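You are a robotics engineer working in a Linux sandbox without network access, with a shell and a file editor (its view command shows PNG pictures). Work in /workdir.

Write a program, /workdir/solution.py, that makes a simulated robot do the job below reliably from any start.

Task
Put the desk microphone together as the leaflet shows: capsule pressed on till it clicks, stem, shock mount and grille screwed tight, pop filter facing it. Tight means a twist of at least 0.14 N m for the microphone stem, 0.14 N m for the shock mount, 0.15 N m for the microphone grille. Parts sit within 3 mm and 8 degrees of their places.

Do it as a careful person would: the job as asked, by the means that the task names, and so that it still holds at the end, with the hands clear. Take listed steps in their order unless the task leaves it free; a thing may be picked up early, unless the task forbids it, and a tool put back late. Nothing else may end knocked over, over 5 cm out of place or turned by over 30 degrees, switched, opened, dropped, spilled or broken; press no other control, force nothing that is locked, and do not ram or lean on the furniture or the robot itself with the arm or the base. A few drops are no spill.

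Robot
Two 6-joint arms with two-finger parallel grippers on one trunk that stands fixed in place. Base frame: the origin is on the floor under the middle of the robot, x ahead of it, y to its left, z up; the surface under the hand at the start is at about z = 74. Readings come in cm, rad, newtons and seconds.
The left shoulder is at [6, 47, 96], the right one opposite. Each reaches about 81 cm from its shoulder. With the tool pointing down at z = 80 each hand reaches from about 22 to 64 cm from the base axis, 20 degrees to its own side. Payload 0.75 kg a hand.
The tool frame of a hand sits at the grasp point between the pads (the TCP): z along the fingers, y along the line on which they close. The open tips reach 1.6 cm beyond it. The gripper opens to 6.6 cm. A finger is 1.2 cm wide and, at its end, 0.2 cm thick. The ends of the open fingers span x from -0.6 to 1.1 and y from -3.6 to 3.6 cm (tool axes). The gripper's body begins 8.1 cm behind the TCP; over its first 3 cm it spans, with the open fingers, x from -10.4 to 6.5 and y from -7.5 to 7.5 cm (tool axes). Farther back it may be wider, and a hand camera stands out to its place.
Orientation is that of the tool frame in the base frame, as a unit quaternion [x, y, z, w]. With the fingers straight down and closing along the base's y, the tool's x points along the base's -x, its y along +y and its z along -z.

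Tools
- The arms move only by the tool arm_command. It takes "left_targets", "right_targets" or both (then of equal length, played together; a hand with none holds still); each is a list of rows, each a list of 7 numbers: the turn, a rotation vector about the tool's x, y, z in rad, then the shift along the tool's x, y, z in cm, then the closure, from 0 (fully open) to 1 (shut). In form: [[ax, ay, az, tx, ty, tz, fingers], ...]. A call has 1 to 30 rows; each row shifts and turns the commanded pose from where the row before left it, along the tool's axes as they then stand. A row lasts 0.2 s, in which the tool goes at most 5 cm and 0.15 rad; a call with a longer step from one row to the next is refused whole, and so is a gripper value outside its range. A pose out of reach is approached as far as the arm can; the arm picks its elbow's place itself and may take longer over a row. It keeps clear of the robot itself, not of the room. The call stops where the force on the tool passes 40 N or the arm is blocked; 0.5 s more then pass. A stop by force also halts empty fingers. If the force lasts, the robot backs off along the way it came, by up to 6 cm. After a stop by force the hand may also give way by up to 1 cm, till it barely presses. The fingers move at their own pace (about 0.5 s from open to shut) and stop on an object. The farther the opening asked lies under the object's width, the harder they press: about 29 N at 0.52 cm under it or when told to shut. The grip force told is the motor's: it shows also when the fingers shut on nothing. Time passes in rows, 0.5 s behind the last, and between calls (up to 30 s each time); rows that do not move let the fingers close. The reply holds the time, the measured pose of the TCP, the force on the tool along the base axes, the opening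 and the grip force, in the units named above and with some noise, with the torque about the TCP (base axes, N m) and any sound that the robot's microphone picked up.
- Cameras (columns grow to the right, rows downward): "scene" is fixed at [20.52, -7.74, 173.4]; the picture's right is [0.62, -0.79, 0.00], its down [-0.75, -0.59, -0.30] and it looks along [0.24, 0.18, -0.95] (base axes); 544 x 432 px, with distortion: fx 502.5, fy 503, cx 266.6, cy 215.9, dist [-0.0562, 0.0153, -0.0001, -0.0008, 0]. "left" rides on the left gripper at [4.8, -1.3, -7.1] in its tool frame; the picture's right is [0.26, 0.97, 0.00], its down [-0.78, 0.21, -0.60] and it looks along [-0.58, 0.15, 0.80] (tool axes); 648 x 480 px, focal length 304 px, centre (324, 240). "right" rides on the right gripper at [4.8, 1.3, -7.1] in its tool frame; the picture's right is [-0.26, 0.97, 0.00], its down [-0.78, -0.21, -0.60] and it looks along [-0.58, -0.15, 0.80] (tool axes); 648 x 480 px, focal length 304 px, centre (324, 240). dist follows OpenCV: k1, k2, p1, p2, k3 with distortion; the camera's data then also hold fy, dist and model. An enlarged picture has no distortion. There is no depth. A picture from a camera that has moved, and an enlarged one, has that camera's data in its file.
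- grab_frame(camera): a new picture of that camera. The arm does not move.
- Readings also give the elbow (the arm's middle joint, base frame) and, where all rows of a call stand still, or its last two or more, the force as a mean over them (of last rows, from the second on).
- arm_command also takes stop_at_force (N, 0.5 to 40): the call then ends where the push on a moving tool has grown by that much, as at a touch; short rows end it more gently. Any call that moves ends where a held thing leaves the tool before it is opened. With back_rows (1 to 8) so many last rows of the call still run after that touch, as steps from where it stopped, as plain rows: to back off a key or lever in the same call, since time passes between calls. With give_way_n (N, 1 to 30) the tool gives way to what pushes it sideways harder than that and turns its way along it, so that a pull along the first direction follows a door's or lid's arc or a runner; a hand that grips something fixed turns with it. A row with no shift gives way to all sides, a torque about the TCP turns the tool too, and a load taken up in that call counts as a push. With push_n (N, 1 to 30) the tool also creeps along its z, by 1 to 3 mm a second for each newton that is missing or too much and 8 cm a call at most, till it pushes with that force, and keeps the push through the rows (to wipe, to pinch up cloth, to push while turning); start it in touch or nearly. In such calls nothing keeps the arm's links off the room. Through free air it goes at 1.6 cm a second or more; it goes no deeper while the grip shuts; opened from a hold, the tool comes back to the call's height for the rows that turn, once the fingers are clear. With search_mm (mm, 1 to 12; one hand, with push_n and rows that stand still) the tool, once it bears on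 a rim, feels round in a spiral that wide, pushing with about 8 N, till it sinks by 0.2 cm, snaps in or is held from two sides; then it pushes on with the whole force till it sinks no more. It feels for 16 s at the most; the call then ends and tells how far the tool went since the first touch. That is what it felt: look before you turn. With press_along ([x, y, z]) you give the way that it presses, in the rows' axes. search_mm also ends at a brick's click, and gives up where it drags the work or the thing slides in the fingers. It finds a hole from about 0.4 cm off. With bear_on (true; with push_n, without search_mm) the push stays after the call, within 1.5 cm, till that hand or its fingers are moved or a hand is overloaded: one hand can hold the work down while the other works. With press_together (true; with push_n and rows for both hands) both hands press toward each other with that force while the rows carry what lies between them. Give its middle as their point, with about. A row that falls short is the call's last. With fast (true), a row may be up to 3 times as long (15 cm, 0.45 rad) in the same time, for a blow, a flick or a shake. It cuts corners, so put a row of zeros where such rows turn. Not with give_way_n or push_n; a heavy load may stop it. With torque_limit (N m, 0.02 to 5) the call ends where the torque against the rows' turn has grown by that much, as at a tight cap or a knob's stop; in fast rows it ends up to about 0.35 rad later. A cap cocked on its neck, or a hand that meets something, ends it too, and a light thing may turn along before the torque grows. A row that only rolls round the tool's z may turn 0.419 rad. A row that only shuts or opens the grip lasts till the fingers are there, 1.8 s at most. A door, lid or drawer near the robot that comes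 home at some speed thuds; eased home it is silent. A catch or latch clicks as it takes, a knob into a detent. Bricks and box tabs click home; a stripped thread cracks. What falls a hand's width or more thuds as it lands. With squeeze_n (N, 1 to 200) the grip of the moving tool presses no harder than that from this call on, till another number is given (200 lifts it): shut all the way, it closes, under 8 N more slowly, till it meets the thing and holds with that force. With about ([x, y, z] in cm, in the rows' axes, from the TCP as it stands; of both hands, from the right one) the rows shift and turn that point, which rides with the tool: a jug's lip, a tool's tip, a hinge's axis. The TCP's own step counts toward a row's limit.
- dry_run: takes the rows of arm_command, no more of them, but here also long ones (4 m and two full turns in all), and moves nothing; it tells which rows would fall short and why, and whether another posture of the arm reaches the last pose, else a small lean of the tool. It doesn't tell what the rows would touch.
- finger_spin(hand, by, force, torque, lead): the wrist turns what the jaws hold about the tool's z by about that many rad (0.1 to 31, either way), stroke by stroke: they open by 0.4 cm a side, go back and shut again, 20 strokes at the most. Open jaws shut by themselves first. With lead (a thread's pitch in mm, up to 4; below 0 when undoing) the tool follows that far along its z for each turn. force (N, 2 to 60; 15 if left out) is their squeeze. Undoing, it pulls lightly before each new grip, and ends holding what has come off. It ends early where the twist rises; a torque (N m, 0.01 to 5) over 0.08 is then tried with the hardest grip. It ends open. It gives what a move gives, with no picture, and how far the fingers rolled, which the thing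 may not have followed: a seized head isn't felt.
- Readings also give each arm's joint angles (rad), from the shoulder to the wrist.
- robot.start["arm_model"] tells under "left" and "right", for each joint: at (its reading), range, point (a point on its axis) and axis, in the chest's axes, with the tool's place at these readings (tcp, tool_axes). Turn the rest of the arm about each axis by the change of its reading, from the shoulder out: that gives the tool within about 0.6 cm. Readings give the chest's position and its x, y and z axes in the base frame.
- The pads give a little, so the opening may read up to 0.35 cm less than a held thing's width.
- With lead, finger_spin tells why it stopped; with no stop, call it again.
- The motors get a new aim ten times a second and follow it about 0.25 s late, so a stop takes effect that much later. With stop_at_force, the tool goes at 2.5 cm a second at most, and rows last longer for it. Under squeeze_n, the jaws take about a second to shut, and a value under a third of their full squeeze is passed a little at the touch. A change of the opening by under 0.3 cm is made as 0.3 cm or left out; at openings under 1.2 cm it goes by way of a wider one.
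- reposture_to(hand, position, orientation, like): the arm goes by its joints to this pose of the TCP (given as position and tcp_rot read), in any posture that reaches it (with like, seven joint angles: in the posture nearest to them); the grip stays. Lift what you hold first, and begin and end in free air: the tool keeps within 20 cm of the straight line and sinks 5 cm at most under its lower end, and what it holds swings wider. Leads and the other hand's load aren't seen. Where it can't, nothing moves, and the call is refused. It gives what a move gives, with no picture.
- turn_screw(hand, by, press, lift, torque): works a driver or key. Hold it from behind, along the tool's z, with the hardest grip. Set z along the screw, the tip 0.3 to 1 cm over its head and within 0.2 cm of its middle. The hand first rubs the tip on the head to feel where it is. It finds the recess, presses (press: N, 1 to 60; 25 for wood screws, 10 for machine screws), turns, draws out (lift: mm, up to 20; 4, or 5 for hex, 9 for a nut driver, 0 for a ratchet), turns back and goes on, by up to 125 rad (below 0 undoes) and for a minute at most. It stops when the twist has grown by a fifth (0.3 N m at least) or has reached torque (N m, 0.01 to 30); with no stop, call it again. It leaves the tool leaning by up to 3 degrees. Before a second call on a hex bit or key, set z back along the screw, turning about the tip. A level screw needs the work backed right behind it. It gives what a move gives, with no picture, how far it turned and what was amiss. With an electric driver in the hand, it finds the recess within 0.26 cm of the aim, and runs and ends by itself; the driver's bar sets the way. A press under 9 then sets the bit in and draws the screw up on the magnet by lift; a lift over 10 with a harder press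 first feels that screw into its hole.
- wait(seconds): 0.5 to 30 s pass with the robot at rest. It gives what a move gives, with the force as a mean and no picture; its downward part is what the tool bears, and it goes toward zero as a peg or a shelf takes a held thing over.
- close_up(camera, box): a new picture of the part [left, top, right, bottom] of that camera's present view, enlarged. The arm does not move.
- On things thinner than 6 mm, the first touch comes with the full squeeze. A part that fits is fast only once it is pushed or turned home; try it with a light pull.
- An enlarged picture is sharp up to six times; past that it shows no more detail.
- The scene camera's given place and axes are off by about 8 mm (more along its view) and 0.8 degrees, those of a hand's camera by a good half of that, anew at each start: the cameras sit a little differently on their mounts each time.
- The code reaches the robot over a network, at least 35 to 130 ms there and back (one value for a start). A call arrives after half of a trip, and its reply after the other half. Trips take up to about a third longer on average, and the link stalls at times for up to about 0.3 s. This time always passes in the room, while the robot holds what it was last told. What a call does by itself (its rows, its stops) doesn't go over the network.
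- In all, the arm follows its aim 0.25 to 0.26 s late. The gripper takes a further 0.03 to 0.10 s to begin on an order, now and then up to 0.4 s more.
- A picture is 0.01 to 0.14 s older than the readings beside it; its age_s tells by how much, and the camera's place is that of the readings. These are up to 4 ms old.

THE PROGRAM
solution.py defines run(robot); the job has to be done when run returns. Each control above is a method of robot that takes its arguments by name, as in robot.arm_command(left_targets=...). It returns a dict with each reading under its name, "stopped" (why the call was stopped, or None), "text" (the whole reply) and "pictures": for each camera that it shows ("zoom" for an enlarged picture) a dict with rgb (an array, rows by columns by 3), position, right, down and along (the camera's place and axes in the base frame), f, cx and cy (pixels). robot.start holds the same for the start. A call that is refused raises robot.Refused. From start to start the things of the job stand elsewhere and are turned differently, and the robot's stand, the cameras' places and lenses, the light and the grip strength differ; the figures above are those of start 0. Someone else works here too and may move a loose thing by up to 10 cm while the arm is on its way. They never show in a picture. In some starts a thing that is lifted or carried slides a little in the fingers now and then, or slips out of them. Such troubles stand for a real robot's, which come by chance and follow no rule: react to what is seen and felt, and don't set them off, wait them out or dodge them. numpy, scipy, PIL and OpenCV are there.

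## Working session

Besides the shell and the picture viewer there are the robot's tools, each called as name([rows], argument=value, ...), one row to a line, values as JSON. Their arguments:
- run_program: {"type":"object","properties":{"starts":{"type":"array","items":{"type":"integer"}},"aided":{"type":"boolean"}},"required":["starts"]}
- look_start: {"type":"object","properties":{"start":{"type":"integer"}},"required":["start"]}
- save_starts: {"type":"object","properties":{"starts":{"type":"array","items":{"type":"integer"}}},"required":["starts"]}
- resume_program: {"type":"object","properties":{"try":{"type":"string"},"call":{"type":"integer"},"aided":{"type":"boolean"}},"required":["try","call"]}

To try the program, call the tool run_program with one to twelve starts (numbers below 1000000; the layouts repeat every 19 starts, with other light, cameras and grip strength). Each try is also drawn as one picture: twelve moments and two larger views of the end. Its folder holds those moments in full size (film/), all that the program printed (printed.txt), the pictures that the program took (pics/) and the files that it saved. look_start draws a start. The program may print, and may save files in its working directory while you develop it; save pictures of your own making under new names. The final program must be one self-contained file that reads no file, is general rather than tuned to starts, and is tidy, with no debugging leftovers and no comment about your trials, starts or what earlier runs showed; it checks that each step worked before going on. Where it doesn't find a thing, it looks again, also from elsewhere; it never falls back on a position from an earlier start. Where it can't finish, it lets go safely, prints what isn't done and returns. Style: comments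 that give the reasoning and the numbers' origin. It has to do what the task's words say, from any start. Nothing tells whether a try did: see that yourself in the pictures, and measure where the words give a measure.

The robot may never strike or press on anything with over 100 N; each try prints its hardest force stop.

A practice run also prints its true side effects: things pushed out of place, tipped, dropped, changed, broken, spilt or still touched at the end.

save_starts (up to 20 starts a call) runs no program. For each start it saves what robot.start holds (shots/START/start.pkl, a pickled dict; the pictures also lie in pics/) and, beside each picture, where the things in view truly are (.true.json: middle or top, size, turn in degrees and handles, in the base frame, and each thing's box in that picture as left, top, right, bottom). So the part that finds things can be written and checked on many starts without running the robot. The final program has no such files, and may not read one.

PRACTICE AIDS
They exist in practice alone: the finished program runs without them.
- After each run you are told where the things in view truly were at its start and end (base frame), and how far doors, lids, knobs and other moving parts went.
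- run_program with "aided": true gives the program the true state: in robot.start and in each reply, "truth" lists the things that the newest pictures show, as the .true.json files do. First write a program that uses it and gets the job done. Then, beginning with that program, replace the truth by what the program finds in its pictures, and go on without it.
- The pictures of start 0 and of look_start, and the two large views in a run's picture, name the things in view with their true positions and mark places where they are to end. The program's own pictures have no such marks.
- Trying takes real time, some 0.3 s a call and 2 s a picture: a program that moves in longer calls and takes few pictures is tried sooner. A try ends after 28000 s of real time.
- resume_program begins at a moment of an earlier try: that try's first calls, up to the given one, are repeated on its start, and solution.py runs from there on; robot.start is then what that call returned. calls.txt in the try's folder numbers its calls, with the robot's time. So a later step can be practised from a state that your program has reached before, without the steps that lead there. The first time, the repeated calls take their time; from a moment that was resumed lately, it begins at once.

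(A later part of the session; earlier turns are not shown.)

```bash
cd /workdir; cat src/d_arm.py src/e_cell.py
```

```text
# ---------------------------------------------------------------- the arms

OPEN = 6.6
LINK_RADIUS = 4.5
# The robot's bench. Dry runs stop the fingertips at x = 17.3 and z = 83.3; the rest allows for the readings' errors.
BENCH = Solid(list(itertools.product((-30, 18), (-70, 70), (0, 84))))


def about(axis, angles):
    """Rotation matrices about y (axis 1) or z (axis 2), for one angle or many."""
    R = np.zeros(np.shape(angles) + (3, 3))
    i, j = (axis + 1) % 3, (axis + 2) % 3
    R[..., axis, axis] = 1
    R[..., i, i] = R[..., j, j] = np.cos(angles)
    R[..., j, i] = np.sin(angles)
    R[..., i, j] = -np.sin(angles)
    return R


class Chain:
    """An arm's geometry: shoulder swing and lift, elbow, and a ball wrist (twist, bend, roll).

    The left arm reads its swing, twist and roll the other way round; here both count like the right.
    """

    JOINTS = [0, 1, 3, 4, 5, 6]  # the readings' third joint is fixed

    def __init__(self, model, chest):
        points = np.array(model["point"]) + chest
        self.shoulder = points[1]
        upper = points[3] - points[1]
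        self.lengths = norm(np.array([upper, points[5] - points[3], model["tcp"] + chest - points[5]]))
        self.kink = np.arccos(upper[2] / self.lengths[0]) - model["at"][1]
        self.signs = np.where([1, 0, 0, 1, 0, 1], model["axis"][0][2], 1)
        # The ranges less a margin for the zero errors; it is least at the shoulder's lift, which far reaches need.
        margin = np.array([0.2, 0.05, 0.2, 0.2, 0.2, 0.2])
        self.limits = np.array(model["range"])[self.JOINTS].T + [margin, -margin]
        self.limits[0, 4] = 0.25  # with the wrist near straight, small turns take wild swings of twist and roll

    def links(self, q):
        """The elbow's and the wrist's places and the tool's pose, for one set of angles or many."""
        q = np.moveaxis(q, -1, 0)
        swing = about(2, q[0])
        forearm = swing @ about(1, q[1] + q[2])
        elbow = self.shoulder + self.lengths[0] * (swing @ about(1, q[1] + self.kink))[..., 2]
        wrist = elbow + self.lengths[1] * forearm[..., 2]
        T = np.zeros(q.shape[1:] + (4, 4)) + np.eye(4)
        T[..., :3, :3] = forearm @ about(2, q[3]) @ about(1, q[4]) @ about(2, q[5])
        T[..., :3, 3] = wrist + self.lengths[2] * T[..., :3, 2]
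        return elbow, wrist, T

    def tool(self, q):
        return self.links(q)[2]

    def to_wrist(self, T):
        return T[..., :3, 3] - self.lengths[2] * T[..., :3, 2] - self.shoulder

    def spare(self, T):
        """How much farther the arm could stretch at that tool pose."""
        return self.lengths[:2].sum() - norm(self.to_wrist(T))

    def angles(self, T):
        """The joint angles for one tool pose or many (stretching as far as it goes)."""
        wrist, (upper, fore, _) = self.to_wrist(T), self.lengths
        elbow = np.arccos(np.clip((norm(wrist) ** 2 - upper ** 2 - fore ** 2) / (2 * upper * fore), -1, 1))
        lift = (np.arctan2(norm(wrist[..., :2]), wrist[..., 2])
                - np.arctan2(fore * np.sin(elbow), upper + fore * np.cos(elbow)))
        R = about(1, -lift - elbow) @ about(2, -bearing(wrist)) @ T[..., :3, :3]
        twist = bearing(R[..., 2])
        R = about(2, -twist) @ R
        return np.stack([bearing(wrist), lift - self.kink, elbow + self.kink, twist,
                         np.arctan2(R[..., 0, 2], R[..., 2, 2]), np.arctan2(R[..., 1, 0], R[..., 1, 1])], -1)

    def reaches(self, T, spare=0.4):
        """Whether the joints are in range at that tool pose, with so much stretch left."""
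        q = self.angles(T)
        return (self.spare(T) >= spare) & ((q > self.limits[0]) & (q < self.limits[1])).all(-1)

    def within(self, T, spare=1.0):
        """The pose, drawn level toward the shoulder as far as it takes to leave that much stretch."""
        wrist = self.to_wrist(T)
        most = np.sqrt(max((self.lengths[:2].sum() - spare) ** 2 - wrist[2] ** 2, 0))
        return shift(wrist * [1, 1, 0] * min(0, most / norm(wrist[:2]) - 1)) @ T

    def backed(self, T, distance):
        """The pose from which the hand comes in to T: steeper than a leaning hand points, to pass over things."""
        direction = UP - T[:3, 2]
        return self.within(shift(distance * direction / norm(direction)) @ T, min(1, self.spare(T)))


class Arm:
    """One arm and its camera, moved in true poses: the readings corrected by the calibration."""

    def __init__(self, robot, side):
        self.robot, self.side = robot, side
        self.readings = robot.start
        self.chain = Chain(robot.start["arm_model"][side], np.array(robot.start["chest position"]))
        self.mount = inverse(self.read_pose()) @ camera_pose(robot.start["pictures"][side])
        self.errors = np.zeros(12)  # the joints' zero errors, then the turn and shift of the camera on its mount
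        self.forget_slack()
        self.gap = OPEN  # the opening asked for
        self.load, self.held = None, np.eye(4)  # the name of the part in the fingers, and its pose in the tool frame
        self.way = None  # how it was taken
        self.clicked = False  # whether something was heard to snap home as this arm moved

    def forget_slack(self):
        self.slack = np.zeros(6)  # how far friction leaves each joint behind its command
        self.doubt = np.full(6, 10.0)  # the variance of that estimate

    def read(self, name):
        return self.readings[f"{self.side}_{name}"]

    def read_pose(self):
        return shift(self.read("position")) @ turn(Rotation.from_quat(self.read("tcp_rot")).as_rotvec())

    @property
    def q(self):
        """The true joint angles. The pose reads finer than the joints, except with the wrist straight."""
        coarse = np.array(self.read("joint angles"))[Chain.JOINTS] * self.chain.signs
        fine = self.chain.angles(self.read_pose())
        return (fine if abs(fine - coarse).max() < 0.02 else coarse) + self.errors[:6]

    @property
    def pose(self):
        return self.chain.tool(self.q)

    def pieces(self):
        return finger_pieces(self.pose, self.read("finger_gap"))

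    def skin(self):
        """Points on the hand and forearm, for the other arm to keep clear of."""
        elbow, wrist, T = self.chain.links(self.q)
        line = np.r_[np.linspace(elbow, wrist, 10), np.linspace(wrist, apply(T, -12 * UP), 4)]
        tube = (line[:, None] + LINK_RADIUS * np.r_[np.eye(3), -np.eye(3)]).reshape(-1, 3)
        return np.concatenate([tube, apply(T, GRIPPER_SKIN)] + [apply(P, solid.corners) for solid, P in self.pieces()])

    def distances(self, q, gap, points):
        """How far the points lie from the forearm, hand and load at these joint angles, up to 5 cm.

        The fingers work close to things and are guided by eye, so they are granted 0.7 cm.
        """
        elbow, wrist, T = self.chain.links(q)
        share = np.clip((points - wrist) @ (elbow - wrist) / self.chain.lengths[1] ** 2, 0, 1)
        distances = np.minimum(norm(points - wrist - share[:, None] * (elbow - wrist)) - LINK_RADIUS, 5)
        local = apply(inverse(T), points)
        near = (abs(local - [-2, 0, -6]) < [14, 13, 21]).all(1)
        local = local[near]
        folded = np.c_[local[:, 0], abs(local[:, 1]) - gap / 2, local[:, 2]]
        distances[near] = np.min(
            [distances[near], norm(local - np.clip(local, -20 * UP, -13 * UP)) - LINK_RADIUS]
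            + [solid.distance(local) for solid in GRIPPER] + [solid.distance(folded) + 0.7 for _, solid in FINGERS[3:]]
            + [solid.distance(apply(inverse(self.held), local)) + 0.7 for solid in SHAPES.get(self.load, [])], 0)
        return distances

    def clearance(self, q, gap, points):
        """The least distance from the points, the table and the bench."""
        _, wrist, T = self.chain.links(q)
        finger = FINGER.reshape(-1, 3) + Y * gap / 2
        tips = apply(T, np.r_[finger, finger * [1, -1, 1]])
        if self.load:
            tips = np.r_[tips, apply(T @ self.held, CORNERS[self.load]) + 0.5 * UP]
        gripper = apply(T, GRIPPER_SKIN)
        return min(tips[:, 2].min() + 0.7 - TABLE, gripper[:, 2].min() - TABLE, self.distances(q, gap, points).min(),
                   BENCH.distance(tips).min() + 1.2, BENCH.distance(gripper).min(), BENCH.distance(wrist) - LINK_RADIUS)

    def heading(self, point):
        return bearing(point - self.chain.shoulder)

    def on_mount(self, errors):
        """The camera's true pose in the tool frame, given these errors."""
        return shift(errors[9:]) @ self.mount @ turn(errors[6:9])

    def look(self):
        data = self.robot.grab_frame(camera=self.side)["pictures"][self.side]
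        return Picture(data, self.pose @ self.on_mount(self.errors), self.pieces())

    def viewpoint(self, target, aside, lean, roll, distance):
        """A tool pose from which the camera sees the target in the upper part of its picture, above the fingers."""
        aim = self.mount[:3, :3] @ [0, -0.42, 1]
        sight = hand_pose(self.heading(target) + aside, lean)
        T = sight @ turn(UP * roll) @ aligning(aim / norm(aim), UP)
        return placed(T, target - distance * sight[:3, 2] - T[:3, :3] @ self.mount[:3, 3])

    def send(self, steps, **options):
        """Run rows (turn and shift) with the present grip; tells why they were stopped, if they were."""
        rows = [[*map(float, step), 1 - self.gap / OPEN] for step in steps]
        for first in range(0, len(rows), 30):
            self.readings = self.robot.arm_command(**{f"{self.side}_targets": rows[first:first + 30]}, **options)
            self.clicked |= "snap" in str(self.readings.get("heard"))
            if self.readings["stopped"]:
                self.forget_slack()  # a stop resets the command to the reading
                break
        return self.readings["stopped"]

    def lag(self, q):
        """Sag and friction band of each joint (rad). Both grow with the lever of the hand's weight; the
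        factors are the command less the reading, over moves in both directions at several reaches."""
        elbow, _, T = self.chain.links(q)
        out = np.array([np.cos(q[0]), np.sin(q[0]), 0])
        levers = np.array([0, (T[:3, 3] - self.chain.shoulder) @ out, (T[:3, 3] - elbow) @ out, 0, 0, 0])
        return -1e-3 * levers * [0, 0.39, 0.28, 0, 0, 0], 1e-3 * (abs(levers) * [0, 0.285, 0.25, 0, 0, 0] + [2, 0, 0, 3, 4, 3])

    def follow(self, path, touching=False, lead=1, **options):
        """Go through these joint angles, one row each, leading every joint by its sag and friction."""
        start, slack, steps = self.q, self.slack, []
        command = self.chain.tool(start - self.errors[:6] + slack + self.lag(start)[0])
        for q in path:
            sag, band = self.lag(q)
            sense = np.clip((q - start) / 2e-3, -1, 1)
            slack = lead * (sense * band + (1 - abs(sense)) * np.clip(self.slack, -band, band))
            change = difference(command, self.chain.tool(q - self.errors[:6] + slack + sag))
            count = int(max(norm(change[:3]) / 0.145, norm(change[3:]) / 4.8)) + 1  # a row's limits
            for _ in range(count):
                steps.append((change.reshape(2, 3) @ command[:3, :3]).ravel() / count)
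                command = nudged(command, change / count)
        stopped = self.send(steps, **options)
        if not stopped:
            self.slack = q + slack - self.q
        if not stopped and not touching:
            # In free air a joint that moved trails by just its band; what is left over is an error of the estimate.
            moved = self.q - start
            seen = np.where((abs(moved) > 3e-3) & (moved * (q - start) > 0), np.sign(moved) * band,
                            np.clip(self.slack, -band, band))
            self.doubt += 0.05 + (abs(q - start).max() / 0.1) ** 2
            gain = self.doubt / (self.doubt + 1) * (seen != self.slack)
            self.slack += gain * (seen - self.slack)
            self.doubt *= 1 - gain
        return stopped

    def line(self, goal, step=1.5):
        start = self.pose
        change = difference(start, goal)
        count = int(max(norm(change[:3]) / 0.1, norm(change[3:]) / step)) + 1
        return [self.chain.angles(nudged(start, change * k / count)) for k in range(1, count + 1)]

    def arc(self, corners):
        """Joint angles from corner to corner, spaced to 1.6 cm and 0.12 rad of the tool: a stretched arm
        that is driven faster trails so far that it counts as blocked."""
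        path = []
        for a, b in zip(corners, corners[1:]):
            fine = np.linspace(a, b, 60)
            T = self.chain.tool(fine)
            turned = Rotation.from_matrix(T[1:, :3, :3] @ T[:-1, :3, :3].transpose(0, 2, 1)).magnitude()
            rows = np.r_[0, np.cumsum(np.maximum(norm(np.diff(T[:, :3, 3], axis=0)) / 1.6, turned / 0.12))]
            for share in np.interp(np.linspace(0, rows[-1], int(rows[-1]) + 2)[1:], rows, np.linspace(0, 1, 60)):
                path.append(a + (b - a) * share)
        return path

    def move(self, goal, **options):
        return self.follow(self.line(goal), **options)

    def glide(self, goal, step=1.0):
        """A straight move in short calls, each aimed anew; it keeps within about 0.1 cm of the line."""
        start = self.pose
        change = difference(start, goal)
        count = int(norm(change[3:]) / step) + 1
        for k in range(1, count + 1):
            self.move(nudged(start, change * k / count))

    def arrive(self, goal):
        """Glide to a pose that has to be met closely; tells whether it was."""
        self.glide(goal, 0.8)
        for _ in range(2):
            if norm((self.pose - goal)[:3, 3]) > 0.12:
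                self.move(goal)
        return norm((self.pose - goal)[:3, 3]) < 0.5

    def ease(self):
        """Take the command back to where the arm stands, so that it neither pushes nor creeps on when jolted."""
        self.follow([self.q], touching=True, lead=0)

    def lower(self, goal, deepest, give=0.25):
        """Feel straight down through goal until the hand trails by give, which takes a few newtons, or is
        deepest below it. Returns the height over goal at which it ended."""
        aim = height = self.pose[2, 3] - goal[2, 3]
        while height - aim < give and height > -deepest:
            aim = min(aim, height) - 0.2
            self.move(shift(UP * aim) @ goal, touching=True)
            height = self.pose[2, 3] - goal[2, 3]
        return height

    def fingers(self, gap):
        self.gap = min(gap, OPEN)
        self.send([np.zeros(6)])
        return self.read("finger_gap")



# ---------------------------------------------------------------- the work place

ORDER = ("stem", "mount", "body", "capsule", "grille", "foam", "post", "filter")  # as in the leaflet
LYING = {name: 90 * DEG for name in ORDER} | {"stem": 100 * DEG, "filter": 93 * DEG}  # the tilt of a part on its side
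CELLS = grid(np.arange(20, 84), np.arange(-46, 47)) + UP * TABLE


def stances(name, fallen):
    """The headings and tilts in which to look for a part. The stem is laid out lying, the others standing."""
    standing = [(heading, 0) for heading in np.arange(0, 360, 360 if name in ROUND else 8) * DEG]
    if name not in ORDER or not (fallen or name == "stem"):
        return standing
    tilts = [LYING[name]] + [54 * DEG] * (name == "mount")  # the mount also rests on the edges of its foot and cup
    lying = list(itertools.product(np.arange(0, 360, 12) * DEG, tilts))
    return standing + lying + [(0, np.pi)] * (name in CUPS)


class Cell:
    """What is known of the work place, how it is found out, and how a hand gets about in it."""

    def __init__(self, robot):
        self.robot = robot
        self.left, self.right = self.arms = Arm(robot, "left"), Arm(robot, "right")
        self.first_view = robot.start["pictures"]["scene"]
        self.scene = camera_pose(self.first_view)  # the scene camera's pose, corrected once the hands have seen the base
        self.poses = {}  # of the parts that are not in a hand
        self.built, self.fast = ["base"], ["base"]  # the parts that are on their seats, and those that are home
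        self.refuted = []  # parts and poses at which a hand has not found them
        self.at_first = None  # the scene camera's picture before anything was touched, and the parts' pixels in it
        # Points on all else that stands on the table. Until that is mapped, the hands stay 15 cm up
        # and short of the far edge, where the leaflet stands.
        self.others = CELLS[::3] + UP * np.where(CELLS[::3, :1] > 65, 27, 15)
        self.homes = {arm: self.home(arm) for arm in self.arms}

    # ---- getting about

    def obstacles(self, arm=None, without=()):
        points = [apply(T, SKIN[name]) for name, T in self.poses.items() if name not in without]
        return np.concatenate([self.others] + points + [other.skin() for other in self.arms if arm and other is not arm])

    def home(self, arm):
        """Folded up by the shoulder, swung to where the arm hides least of the table from the scene camera."""
        q = arm.chain.angles(placed(hand_pose(0), arm.chain.shoulder + [22, 0, 8]))
        rays = np.linspace(DESK[::5], self.scene[:3, 3], 30)
        swung = [q + np.eye(6)[0] * angle * DEG for angle in (0, 25, -25, 50, -50, 75, -75)]
        return min(swung, key=lambda q: (arm.distances(q, OPEN, rays.reshape(-1, 3)) < 3).reshape(30, -1).any(0).sum())

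    def route(self, arm, goal):
        """The lowest way to these joint angles that keeps 2.5 cm from everything, or as much as its ends do.

        Only a short way is direct; others pass at least 11 cm up, over any loose part that has been moved unseen.
        """
        points, start, routes = self.obstacles(arm), arm.q, []
        least = 12.6 + (GRIPS[arm.load][0] if arm.load else 0)
        options = list(itertools.product(least + np.array([0, 4, 8, 13, 19]), (0, 8, 18)))
        short = norm((arm.chain.tool(goal) - arm.pose)[:2, 3]) < 5
        for height, inward in [(0, 0)] * int(short) + options:
            vias = []
            for q in (start, goal):
                T = arm.chain.tool(q)
                T[2, 3] = max(T[2, 3], TABLE + height)
                via = arm.chain.angles(arm.chain.within(T, 0.5 + inward))
                vias.append(via if via[4] > 0.25 and abs(via - q)[3:].max() < 0.8 else np.r_[via[:3], q[3:]])
            path = arm.arc([start, *vias, goal] if height else [start, goal])
            room = np.array([arm.clearance(q, arm.gap, points) for q in [start] + path])
            rows = np.arange(len(room))
            wanted = np.minimum(2.5, np.minimum(room[0] + 0.25 * rows, room[-1] + 0.25 * rows[::-1]) - 0.3)
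            routes.append(((room - wanted).min(), path))
            if routes[-1][0] >= 0:
                break
        margin, path = max(routes, key=lambda route: route[0])
        if margin < -1.8:
            raise Trouble(f"no free way for the {arm.side} hand")
        return path

    def travel(self, arm, goal):
        """Go to these joint angles, round whatever is known."""
        for _ in range(3):
            if abs(arm.q - goal).max() < 0.01 or not arm.follow(self.route(arm, goal)):
                return
            if arm.load and arm.read("finger_gap") < 0.3:
                break
        raise Trouble(f"the {arm.side} hand was stopped on its way")

    def use(self, arm):
        """Get the other arm out of the way."""
        for other in self.arms:
            if other is not arm and abs(other.q - self.homes[other]).max() > 0.1:
                self.travel(other, self.homes[other])

    def view(self, arm, target, aside=0, lean=30, roll=0, distance=32):
        """A picture of the target from the free viewpoint nearest to the one asked for (degrees, cm), if any."""
        asked, points = np.array([aside, lean, distance]), self.obstacles(arm)
        options = itertools.product((-25, -12, 0, 12, 25), range(10, 61, 5), (26, 29, 32, 36, 40))
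        for aside, lean, distance in sorted(options, key=lambda option: norm((option - asked) / [25, 15, 8])):
            T = arm.viewpoint(target, aside * DEG, lean * DEG, roll * DEG, distance)
            q = arm.chain.angles(T)
            if arm.chain.reaches(T, 2.5) and abs(q[3]) < 1.3 and arm.clearance(q, OPEN, points) > 3:
                self.travel(arm, q)
                return [arm.look()]
        return []

    # ---- finding things

    def overview(self):
        """One sharp picture of the work area, pieced together from enlargements of the scene camera's view."""
        self.use(None)
        whole = Picture(self.first_view, camera_pose(self.first_view))
        zoom = 11 / whole.scale(DESK.mean(0))  # 11 px per cm shows the smallest part 23 px wide
        area = CELLS[CELLS[:, 0] < 80][::7] - 4 * X
        pixels = whole.project(np.r_[area, area + UP * 8])
        pixels = pixels[whole.inside(pixels)]
        low, tile = pixels.min(0), whole.size / zoom
        size = (np.ptp(pixels, axis=0) * zoom).astype(int)
        centre = (whole.centre - low) * zoom
        canvas = np.full((size[1], size[0], 3), 128, np.uint8)
        for index in np.unique((pixels - low) // (0.9 * tile), axis=0):
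            corner = np.clip(low + (0.9 * index - 0.05) * tile, 0, whole.size - tile)
            piece = self.robot.close_up(camera="scene", box=[int(v) for v in (*corner, *(corner + tile))])["pictures"]["zoom"]
            k = whole.focal * zoom / piece["f"]
            cv2.warpAffine(piece["rgb"], np.c_[np.eye(2) * k, centre - k * np.array([piece["cx"], piece["cy"]])],
                           tuple(size.tolist()), canvas, borderMode=cv2.BORDER_TRANSPARENT)
        picture = Picture(dict(rgb=canvas, f=whole.focal * zoom, cx=centre[0], cy=centre[1]), self.scene)
        if self.at_first:
            earlier, parts = self.at_first
            changed = abs(cv2.blur(picture.tints - earlier.tints, (5, 5)) / [0.25, 0.1, 0.06]).max(-1) > 1
            picture.scenery = cv2.dilate(changed | parts, None, iterations=3) == 0
        return picture

    def sweep(self, aside=0):
        """Pictures of the whole table from the hands."""
        pictures = []
        for arm, y in ((self.left, 14), (self.right, -16)):
            self.use(arm)
            for x in (34, 48, 62):
                pictures += self.view(arm, np.array([x, y, TABLE]), aside)
        return pictures

    def look(self, arm):
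        """A picture from the hand, with the other hand as a thing in the way."""
        other = self.left if arm is self.right else self.right
        return arm.look().behind(other.pieces() + [(solid, other.pose) for solid in GRIPPER])

    def pieces(self, without=()):
        return [(solid, T) for name, T in self.poses.items() if name not in without for solid in SHAPES[name]]

    def refute(self, name, reason):
        self.refuted.append((name, self.poses[name]))
        raise Trouble(reason)

    def is_refuted(self, name, T):
        return any(other == name and norm(middle(name, P) - middle(name, T)) < 1.5 and P[:3, 2] @ T[:3, 2] > 0.9
                   for other, P in self.refuted)

    def judge(self, name, guess, pictures):
        """The mean likeness in the three best of the nearest pictures that show the place, and the best fit."""
        centre, fits = middle(name, guess), []
        if centre[0] > 75 or abs(centre[1]) > 46 or self.is_refuted(name, guess):
            return 0, guess
        for picture in sorted(pictures, key=lambda picture: -picture.scale(centre)):
            picture = picture.behind(self.pieces([name]))
            if len(fits) < 6 and picture.shows(name, guess):
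                fits.append(refined(picture, name, best_match(picture, name, guess, 1.5)[1]))
        fits = sorted(fits, key=lambda fit: -fit[0])[:3]
        if not fits:
            return 0, guess
        # A part that has been moved can't be where the scene camera has seen something else all along.
        stale = pictures[0].lookup(pictures[0].scenery, pictures[0].project(apply(fits[0][1], SKIN[name]))).mean()
        return np.mean([score for score, _ in fits]) * (1 - 0.4 * stale), fits[0][1]

    def identify(self, names, pictures, fallen=False):
        """Search one picture after the other for these parts; all pictures judge what is found."""
        for picture in pictures:
            names = [name for name in names if name not in self.poses]
            if not names:
                return
            known = cv2.dilate(picture.mask(self.pieces() + picture.blockers), None, iterations=4) > 0
            unexplained = ~(picture.bare | picture.scenery | known)
            found = [(*self.judge(name, T, pictures), name)
                     for name in names for T in candidates(picture, name, stances(name, fallen), unexplained)]
            for score, T, name in sorted(found, key=lambda one: -one[0]):
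                apart = all(solid.distance(apply(inverse(P), middle(name, T))) > 0.5 for solid, P in self.pieces())
                if score > 0.42 and apart and name not in self.poses:
                    self.poses[name] = T

    def outside_parts(self, points):
        """Which points lie more than 1.5 cm beside every known part, seen from above."""
        skins = np.concatenate([apply(T, SKIN[name]) for name, T in self.poses.items()])
        return KDTree(skins[:, :2]).query(points[:, :2])[0] > 1.5

    def chart(self, pictures):
        """Map what else stands about: a cell holds something up to where a picture sees the table through it."""
        voxels = CELLS[:, None] + UP * np.arange(0.5, 28)[:, None]
        free, taken = np.zeros((2, *voxels.shape[:2]))
        for picture in pictures:
            known = picture.mask(self.pieces() + picture.blockers) > 0
            pixels, scale = picture.project(voxels), picture.scale(voxels)
            inside = picture.inside(pixels)
            free += inside & (picture.lookup(distance_transform_edt(picture.bare & ~known), pixels) > 0.5 * scale)
            taken += (inside & ~picture.lookup(picture.bare, pixels)
                      & (picture.lookup(distance_transform_edt(~known), pixels) > scale))
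        solid = np.cumprod(free <= 0.1 * taken, 1) > 0
        solid &= (solid & (taken > 0))[:, :3].any(1)[:, None]
        solid &= self.outside_parts(CELLS)[:, None]
        # What has other things behind it is carved too little; nothing stands free that is much taller than wide.
        solid = solid.reshape(64, 93, -1)
        solid &= np.arange(28) < 4.5 + 3.5 * distance_transform_edt(solid[..., 0])[..., None]
        self.others = voxels[(solid & ~binary_erosion(solid, border_value=1)).reshape(free.shape)]
```

```bash
cd /workdir; cat src/f_plan.py src/g_hand.py
```

```text
# ---------------------------------------------------------------- choosing grips and places

# What each part goes on, how high its underside is over that one's at first touch and when home, and how far
# it may stand over its home until it is screwed or pressed.
Seat = collections.namedtuple("Seat", "support rim home rise")
SEATS = {"stem": Seat("base", 3.2, 2.2, 0.55), "mount": Seat("stem", 4.6, 3.7, 0.5),
         "body": Seat("mount", 4.4, 1.65, 0), "capsule": Seat("body", 9.15, 8.45, 0.3),
         "grille": Seat("body", 8.4, 7.85, 0.3), "foam": Seat("grille", 4.4, 0.2, 3.2),
         "post": Seat("base", 2.8, 1.3, 0), "filter": Seat("post", 11.7, 10.2, 0)}
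# Where a part is carried: the height over its underside and its width there. The base is slid by its stud.
GRIPS = {"base": (3.45, 0.7), "stem": (2.6, 1.8), "mount": (3.2, 5.4), "body": (6.3, 4.1), "capsule": (1.5, 2.0),
         "grille": (2.6, 4.1), "foam": (3.0, 5.6), "post": (9.4, 1.2), "filter": (9.0, 0.7)}
KNOB, FOOT = (0.7, 2.6), (1.1, 1.7)  # the same for the stem's knob and the filter's foot
# The same for turning the screwed parts, whose axis must then be the tool's: the TCP's height when they are home.
TWISTS = {"stem": (2.2, 2.6), "mount": (3.9, 5.4), "grille": (2.8, 4.1)}
PAD = np.array([0.5, 0, 0.6])  # the middle of the pads, in the tool frame
TWIST_AXIS = 0.3 * X  # the pads end 0.25 cm beside the roll axis, so a screw is held a little farther in
TURNS = {"base": 1, "post": 4, "filter": 2}  # how many turns about its axis leave a part alike; round ones get 24
SAFE = 39  # from this x on, a part that falls is unlikely to roll over the table's edge, 20 cm away
STROKE = 2.2  # the roll joint turns screws between minus and plus this angle

Grasp = collections.namedtuple("Grasp", "tool width cost")  # the tool's pose in the part's frame
Way = collections.namedtuple("Way", "cost arm grasp pose key")  # an arm's hold on a part at a pose


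def grasps(name):
    """The fingers close across the part's axis and lean along it. Steep leans serve for a part that lies;
    a thin one is then taken with the very tips, which must stay off the table, the stem also by its knob
    and the filter by its foot."""
    headings = range(0, {"base": 360, "post": 90}.get(name, 1), 15)
    most = 50 if name == "base" else 150 if name in CUPS else 120
    found = []
    for heading, lean in itertools.product(headings, range(-most, most + 1, 10)):
        backs = (0, 0.45, 0.85) if name in ("stem", "capsule", "post") and abs(lean) > 30 else (0,)
        for (height, width), back in itertools.product([GRIPS[name]] + [KNOB] * (name == "stem" and lean > 60), backs):
            centre = UP * height + STUD * (name == "base")
            tool = shift(centre) @ hand_pose(heading * DEG, lean * DEG) @ shift(-PAD - UP * back)
            found.append(Grasp(tool, width, 5 * back + (heading > 0 and name == "post") / 2))
    for lean in range(40, 91, 10) if name == "filter" else ():
        tool = shift(UP * FOOT[0]) @ hand_pose(90 * DEG, lean * DEG) @ shift(-PAD - UP * 0.45)
        found.append(Grasp(tool, FOOT[1], 3))
    return found


GRASPS = {name: grasps(name) for name in GRIPS}


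def opening(width):
    return min(width + 1.6, OPEN)


def seat(name, poses):
    """The part's pose when home, upright over the top of its support."""
    support, rim, home, _ = SEATS[name]
    axis = {"stem": STUD, "post": PEG}.get(name, 0)
    top = apply(poses[support], axis + UP * rim)
    return shift(top + UP * (home - rim)) @ turn(UP * bearing(poses["base" if name in ROUND else support][:2, 0]))


def assembled(base, before=None):
    """The poses of the parts that are on the base when the turn of that part comes, or at the end."""
    poses = {"base": base}
    for name in itertools.takewhile(lambda name: name != before, ORDER):
        poses[name] = seat(name, poses)
    return poses


BUILT = assembled(np.eye(4))


def twisting_pose(arm, name, part, roll):
    """The hand upright over a screwed part, with its roll joint at that angle."""
    centre = apply(part, UP * TWISTS[name][0])
    return placed(hand_pose(arm.heading(centre) - roll), centre) @ shift(-TWIST_AXIS)


def effort(arm, T):
    """Upright hands with the camera on the near side, and joints far from their ends, are the most exact."""
    twist, bend, roll = np.moveaxis(arm.chain.angles(T), -1, 0)[3:]
    terms = [np.arccos(np.clip(-T[..., 2, 2], -1, 1)) / 0.8, twist / 1.2, roll / 2.5,
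             np.maximum(0, 6 - arm.chain.spare(T)) / 3, np.maximum(0, 0.6 - bend) / 0.25]
    return np.square(terms).sum(0) + np.maximum(0, 2 * T[..., 2, 0])


def crowding(arm, T, gap, points):
    """The cost of the hand's least clearance as it comes in to T: none from 2.5 cm on, endless under 0.8."""
    least = 2.5
    for back in (0, 3, 7):
        pose = arm.chain.backed(T, back)
        least = min(least, arm.clearance(arm.chain.angles(pose), gap, points) if arm.chain.reaches(pose, 0.3) else 0)
        if least < 0.8:
            return np.inf
    return (2.5 - least) ** 2


class Holds:
    """The ways to hold a part at a pose among these points, and to lift it straight from there.

    Their efforts are known at once, for each arm, grasp and turn about the part's axis; the dearer
    clearance is worked out only for those that come into question.
    """

    def __init__(self, arms, name, pose, points, lift=2.5, setbacks=np.zeros((1, 1))):
        self.arms, self.grasps, self.known = arms, GRASPS[name], {}
        self.points = points[(norm(points - pose[:3, 3]) < 28) | (points[:, 2] > TABLE + 12)]
        count = TURNS.get(name, 24)
        self.variants = np.array([pose @ turn(UP * 2 * np.pi * k / count) for k in range(count)])
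        tools = self.variants @ np.array([[grasp.tool] for grasp in self.grasps])
        # The hand points down, and closes level or, on a round part that lies, nearly so.
        slant = abs(tools[..., 2, 1])
        fitting = (tools[..., 2, 2] < -0.45) & (slant < (0.55 if name in ROUND else 0.1))
        self.efforts = np.full((2, *fitting.shape), np.inf)
        for efforts, arm in zip(self.efforts, arms):
            T = tools[fitting]
            possible = arm.chain.reaches(T) & (arm.chain.spare(shift(lift * UP) @ T) > 0.3)
            efforts[fitting] = np.where(possible, effort(arm, T), np.inf)
        self.efforts += 5 * slant + [[grasp.cost] for grasp in self.grasps] + setbacks[..., None]

    def way(self, key):
        """The cheapest way for one arm and grasp."""
            arm, grasp, efforts = self.arms[key[0]], self.grasps[key[1]], self.efforts[key]
            best = Way(np.inf, arm, grasp, None, key)
            for k in np.argsort(efforts):
                if efforts[k] >= best.cost:
                    break
                cost = efforts[k] + crowding(arm, self.variants[k] @ grasp.tool, opening(grasp.width), self.points)
                if cost < best.cost:
                    best = Way(cost, arm, grasp, self.variants[k], key)
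            self.known[key] = best


def cheapest(*holds, limit=np.inf):
    """The least joint cost under limit (or else inf), and the ways, of holds that share arm and grasp."""
    bounds, best = sum(one.efforts.min(-1) for one in holds), (np.inf, *[None] * len(holds))
    for key in sorted(np.ndindex(bounds.shape), key=bounds.item):
        if bounds[key] >= min(limit, best[0]):
            break
        if holds[0].way(key).cost < np.inf:
            ways = [one.way(key) for one in holds]
            if sum(way.cost for way in ways) < min(limit, best[0]):
                best = (sum(way.cost for way in ways), *ways)
    return best


class Planner(Cell):
    """Chooses which hand takes a part and how, where the microphone is built, and where parts wait."""

    def __init__(self, robot):
        super().__init__(robot)
        self.spot = None  # where the stud is to be
        self.setbacks = {name: np.zeros((2, len(GRASPS[name]))) for name in GRASPS}  # extra costs, by arm and grasp

    @property
    def site(self):
        """The base's pose when it has been slid to the spot."""
        return shift((self.spot - apply(self.poses["base"], STUD)) * [1, 1, 0]) @ self.poses["base"]

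    def cloud(self, poses, without=()):
        return np.concatenate([self.others] + [apply(T, SKIN[name]) for name, T in poses.items() if name not in without])

    def holds(self, name, pose=None, poses=None):
        """The holds on the part where it is, or at that pose, with the others where they are, or at poses."""
        points = self.cloud(poses or self.poses, [name])
        if pose is None:
            return Holds(self.arms, name, self.poses[name], points, setbacks=self.setbacks[name])
        return Holds(self.arms, name, pose, points)

    def seatings(self, name, poses):
        """The holds in which the part can be seated."""
        lift = SEATS[name].rim - SEATS[name].home + 1.5
        return Holds(self.arms, name, seat(name, poses), self.cloud(poses, [name]), lift)

    def steadying(self, poses):
        """The cost and the tool pose of the left hand's hold on the body: level, between mount and grille."""
        centre, points, options = poses["body"][:3, 3] + 5.3 * UP, self.cloud(poses, ROUND[:5]), []
        for aside in np.arange(-40, 41, 10) * DEG:
            T = placed(hand_pose(self.left.heading(centre) + aside, 88 * DEG), centre) @ shift(-0.4 * X)
            options.append((effort(self.left, T) / 10 + crowding(self.left, T, OPEN, points), T))
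        return min(options, key=lambda option: option[0])

    def hindrance(self, site):
        """A function that tells how far points lie outside the base's lane and the hands' room round the stud."""
        base, stud = self.poses["base"], apply(site, STUD)
        rim = apply(base, SKIN["base"][SKIN["base"][:, 2] < 0.3])[:, :2]
        lane = KDTree(np.linspace(rim, rim + (site - base)[:2, 3], 20).reshape(-1, 2))
        return lambda points: np.minimum(lane.query(points[:, :2])[0] - 1.8, norm((points - stud)[:, :2]) - 9)

    def in_the_way(self, site):
        outside = self.hindrance(site)
        return [name for name in ROUND
                if name not in self.built and outside(apply(self.poses[name], SKIN[name])).min() < 0]

    def choose_site(self):
        """The right hand must stand upright over the grille with room to turn, the left reach the body from
        the side, and the post and filter come straight from their board. Few parts should have to be moved."""
        base, sites = self.poses["base"], []
        racked = {name: self.poses[name] for name in RACKED if name in self.poses and name not in self.built}
        fixed = self.cloud(racked)
        for spot in [apply(base, STUD), *grid(np.arange(31, 50, 2), np.arange(-24, 7, 2))]:
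            site = shift((spot - apply(base, STUD)) * [1, 1, 0]) @ base
            spare = self.right.chain.spare(twisting_pose(self.right, "grille", assembled(site)["grille"], 0))
            way = norm(site[:3, 3] - base[:3, 3])
            if spare > 2.5 and self.hindrance(site)(fixed[fixed[:, 2] < TABLE + 4]).min(initial=1) > 0:
                risks = (max(0, 7 - spare) / 3) ** 2 + max(0, SAFE - spot[0]) / 3
                sites.append((len(self.in_the_way(site)) + way / 15 + risks, site))
        picks = {name: Holds(self.arms, name, racked[name], self.cloud(racked, [name, "post"]))
                 for name in racked.keys() - {"board"}}
        best = (np.inf, None)
        for cost, site in sorted(sites, key=lambda one: one[0]):
            if cost + 2 > best[0]:  # the holds cost this much at the least
                break
            poses = assembled(site)
            if "grille" not in self.fast:
                twists = [twisting_pose(self.right, "stem", poses["stem"], roll) for roll in np.linspace(-1, 1, 9) * STROKE]
                cost += 2 * max(crowding(self.right, T, OPEN, fixed) for T in twists) + self.steadying(poses | racked)[0]
            for name, holds in picks.items():
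                if cost < best[0]:
                    seatings = self.seatings(name, assembled(site, name))
                    cost += min(cheapest(holds, seatings, limit=20)[0], cheapest(seatings)[0] + 20)
            best = min(best, (cost, site), key=lambda one: one[0])
        if best[1] is None:
            raise Trouble("there is no room to build the microphone")
        self.spot = apply(best[1], STUD)

    def leg(self, handle):
        """A hold on that part of the microphone and how far it can slide it toward the site, the farther the better."""
        holds, points = self.holds(handle), self.obstacles(without=self.built)
        way = (self.site - self.poses["base"])[:3, 3]
        steps, best = np.linspace(0, way, int(norm(way) / 3) + 2), (np.inf, None, None)
        for key in sorted(np.ndindex(holds.efforts.shape[:2]), key=holds.efforts.min(-1).item):
            if holds.efforts[key].min() + 3 >= best[0]:
                break
            worst, arm, grasp, pose, _ = pick = holds.way(key)
            for k, step in enumerate(steps[1:] if worst < np.inf else [], 1):
                T = shift(step) @ pose @ grasp.tool
                worst = max(worst, effort(arm, T) + crowding(arm, T, opening(grasp.width), points))
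                if worst + 3 >= best[0]:
                    break
                best = min(best, ((worst + 3) * (len(steps) - 1) / k, pick, step), key=lambda one: one[0])
        if best[1] is None:
            raise Trouble("no hand can slide the base")
        return best[1:]

    def onward(self, name):
        """The poses of all parts when this one's turn comes."""
        return self.poses | assembled(self.site, name)

    def carriage(self, name, pose=None):
        """The cost, the pick and the put of taking the part to its seat in one hold, when its turn comes."""
        later = self.onward(name)
        return cheapest(self.holds(name, pose, later), self.seatings(name, later))

    def spots(self, name, near):
        """Free spots for the part: near that place, with room round them, and about 48 cm from a shoulder,
        where that hand can lean any way."""
        spots = grid(np.arange(29, 57, 3), np.arange(-35, 30, 3)) + UP * TABLE
        room = KDTree(self.cloud(self.poses, [name])[:, :2]).query(spots[:, :2])[0]
        room = np.minimum(room - 2.5, self.hindrance(self.site)(spots)) - RADIUS[name]
        reach = np.min([abs(norm((spots - arm.chain.shoulder)[:, :2]) - 48) for arm in self.arms], 0)
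        risks = np.maximum(0, 5 - room) / 2 + np.maximum(0, SAFE - spots[:, 0]) / 10
        order = np.argsort(norm(spots - near) / 20 + reach / 6 + risks)
        return spots[order[room[order] > 0.5]]

    def staging(self, name):
        """A pick and a put that stand the part on a free spot, or else lay it there so that it can be stood up."""
        picks, later, spots = self.holds(name), self.onward(name), self.spots(name, self.poses[name][:3, 3])
        seatings, best = self.seatings(name, later), (np.inf, None, None)
        for rank, spot in enumerate(spots[:80:2]):
            pose = resting(name, spot)
            cost, pick, put = cheapest(picks, self.holds(name, pose), limit=best[0] - rank / 4)
            if cost < np.inf:
                cost += rank / 4 + min(30, cheapest(self.holds(name, pose, later), seatings, limit=30)[0])
                best = min(best, (cost, pick, put), key=lambda one: one[0])
        for spot in spots[:20:2] if best[1] is None else []:
            standing = self.holds(name, resting(name, spot))
            for heading in np.arange(0, 360, 15) * DEG:
                lying = self.holds(name, resting(name, spot, heading, LYING[name]))
                cost, pick, put = cheapest(picks, lying, limit=best[0])
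                if cost < np.inf:
                    cost += cheapest(lying, standing, limit=best[0] - cost)[0]
                    best = min(best, (cost, pick, put), key=lambda one: one[0])
        if best[1] is None:
            raise Trouble(f"no hand can set the {name} down anywhere")
        return best[1:]


# ---------------------------------------------------------------- handling parts

class Handler(Planner):
    """Takes parts, sets them down and slides the base, each time guided by the hand's own camera."""

    def find(self, arm, name, guess, doubt, turned=0.1):
        """The pose of a loose part that should be about doubt (cm) and turned (rad) from the guess."""
        tilting = 0.02 if name in RACKED else 0.01
        yawing = 0.001 if name in ROUND and abs(guess[2, 2]) > 0.5 else turned
        fit = best_fit(self.look(arm).behind(self.pieces([name])), SHAPES[name], guess,
                       [tilting, tilting, yawing, doubt, doubt, 0.25], shift(middle(name, guess)))
        if fit.quality < 0.42:
            self.refute(name, f"the {name} is not where it was expected")
        self.poses[name] = fit.pose
        return fit.pose

    def sight(self, picture, turned=0.06):
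        """Find all that is fast as one shape; it may have turned about the stud by about that much (rad)."""
        base = levelled("base", self.poses["base"])
        solids = [solid.moved(BUILT[name]) for name in self.fast for solid in SHAPES[name]]
        fit = best_fit(picture.behind(self.pieces(self.fast)), solids, base, [0.01, 0.01, turned, 0.4, 0.4, 0.25],
                       shift(apply(base, STUD)))
        if fit.length < 5:  # from close above, a wide part may hide all that is under it
            return
        if fit.quality < 0.35:
            raise Trouble("the microphone is not where it was")
        self.poses |= {name: fit.pose @ BUILT[name] for name in self.built}

    def measure(self, arm):
        """Find how the load sits in the fingers; returns the picture, with the load as a thing in the way.

        The pads centre it and square it up, but it may slide between them and pivot about y.
        """
        name, T, picture = arm.load, arm.pose, self.look(arm)
        planned = inverse(arm.way.grasp.tool)
        guess = T @ shift(PAD - apply(planned @ inverse(arm.held), PAD)) @ planned  # as planned, but slid as last seen
        solids = SHAPES[name]
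        if name == "foam":  # it narrows as a whole between the fingers
            solids = [solid.moved(np.diag([1, 0.955, 1, 1])) for solid in solids]
        fit, pivoted = (best_fit(picture, solids, guess, [0.003, pivot, 0.003, slide, 0.08, slide], T @ shift(PAD))
                        for pivot, slide in ((0.015, 0.3), (0.15, 0.5)))
        if pivoted.quality > fit.quality + 0.1:  # one picture tells a pivot to 3 degrees only, so it must be plain
            fit = pivoted
        if fit.quality < (0.5 if name == "foam" else 0.35) or arm.read("finger_gap") < 0.3:
            raise Trouble(f"the {name} is not in the fingers")
        arm.held = inverse(T) @ fit.pose
        return picture.behind([(solid, fit.pose) for solid in SHAPES[name]])

    def close_at(self, arm, T, name, width):
        """Foam would be squashed flat by the full force, so it is only narrowed by 0.3 cm."""
        if not arm.arrive(T):
            raise Missed(f"the fingers don't get to the {name}")
        arm.ease()
        if abs(arm.fingers(width - 0.3 if name == "foam" else 0) - width) > 0.6:
            raise Missed(f"the fingers have missed the {name}")

    def grip(self, name, way):
        """Close the fingers on a loose part, finding it anew twice on the way in."""
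        arm, tool, pose = way.arm, way.grasp.tool, way.pose
        self.use(arm)
        arm.fingers(opening(way.grasp.width))
        self.travel(arm, arm.chain.angles(arm.chain.backed(pose @ tool, 7)))
        pose = self.find(arm, name, pose, 0.8)
        for back in (6.5, 3.5):
            arm.glide(arm.chain.backed(pose @ tool, back), 1.5)
        try:
            self.close_at(arm, self.find(arm, name, pose, 0.3, 0.04) @ tool, name, way.grasp.width)
        except Missed:  # this hold and those like it count dearer from now on
            alike = [grasp.tool[:3, 2] @ tool[:3, 2] > 0.95 for grasp in GRASPS[name]]
            self.setbacks[name][way.key[0], alike] += 3
            raise

    def take(self, name, way):
        arm = way.arm
        self.grip(name, way)
        arm.load, arm.way, arm.held = name, way, inverse(way.grasp.tool)
        del self.poses[name]
        arm.glide(shift(2.5 * UP) @ arm.pose, 0.7)  # straight up, which frees a part from its peg
        self.measure(arm)

    def let_go(self, arm, gap, back=4):
        """Stop pushing, so that the hand doesn't spring when it opens, and back away."""
        arm.ease()
        arm.fingers(gap)
        arm.load = None
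        arm.glide(arm.chain.backed(arm.pose, back), 1.4)

    def put(self, way):
        """Set the load down on the table."""
        arm, name = way.arm, way.arm.load
        self.travel(arm, arm.chain.angles(shift(2.5 * UP) @ way.pose @ way.grasp.tool))
        self.measure(arm)
        goal = way.pose @ inverse(arm.held)
        arm.glide(shift(0.8 * UP) @ goal)
        arm.lower(goal, 1.2)
        self.let_go(arm, opening(way.grasp.width))
        self.poses[name], self.setbacks[name][:] = way.pose, 0
        self.find(arm, name, way.pose, 0.5)
        arm.move(arm.chain.backed(arm.pose, 3))

    def arrange(self, urgent):
        """Move the parts that stand in the way, or that no easy hold takes to their seats. If an urgent one
        can't be taken, its close neighbours are moved first; the others wait for their turn."""
        moves = collections.Counter()
        for _ in range(16):
            loose = [name for name in ORDER if name not in self.built and (name in urgent or not self.racked(name))]
            hindering = self.in_the_way(self.site)
            todo = [name for name in loose
                    if name in hindering or self.carriage(name)[0] >= (10 if moves[name] < 2 else np.inf)]
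            costs = {name: cheapest(self.holds(name))[0] for name in loose}
            name = min((name for name in todo if costs[name] < np.inf), key=costs.get, default=None)
            if name is None:
                stuck = next((name for name in todo if name in urgent + hindering), None)
                if stuck is None:
                    return
                gaps = {name: norm((self.poses[name] - self.poses[stuck])[:2, 3])
                        for name in loose if costs[name] < np.inf and not moves[name]}
                name = min(gaps, key=gaps.get, default=None)
                if gaps.get(name, np.inf) > 16:
                    self.refute(stuck, f"no hand can get at the {stuck}")
            moves[name] += 1
            pick, put = self.staging(name)
            self.take(name, pick)
            self.put(put)
        raise Trouble("the parts can't be laid out within reach")

    def racked(self, name):
        return name in RACKED and self.poses[name][2, 3] > TABLE + 0.6 and self.poses[name][2, 2] > 0.9

    def slide(self):
        """Slide the base to the site by its stud, or by what is screwed on it: it is heavier than a hand may lift."""
        handle = self.fast[:3][-1]
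        for _ in range(6):
            if norm((self.site - self.poses["base"])[:2, 3]) < 1.5:
                self.spot = apply(self.poses["base"], STUD)
                return
            way, step = self.leg(handle)
            arm = way.arm
            self.grip(handle, way)
            start, aim = arm.pose, step
            for _ in range(4):  # against the base's friction the hand trails by up to 3 cm, so it aims beyond
                arm.follow(arm.line(shift(aim) @ start, 0.8), touching=True)
                gone = (arm.pose - start)[:3, 3] * [1, 1, 0]
                if norm(step - gone) < 0.6:
                    break
                aim = aim + step - gone
            self.poses |= {name: shift(gone) @ self.poses[name] for name in self.built}
            self.let_go(arm, opening(way.grasp.width), 7)
            self.sight(self.look(arm), 0.3)  # it swings round behind the stud
        raise Trouble("the base doesn't come to its place")
```

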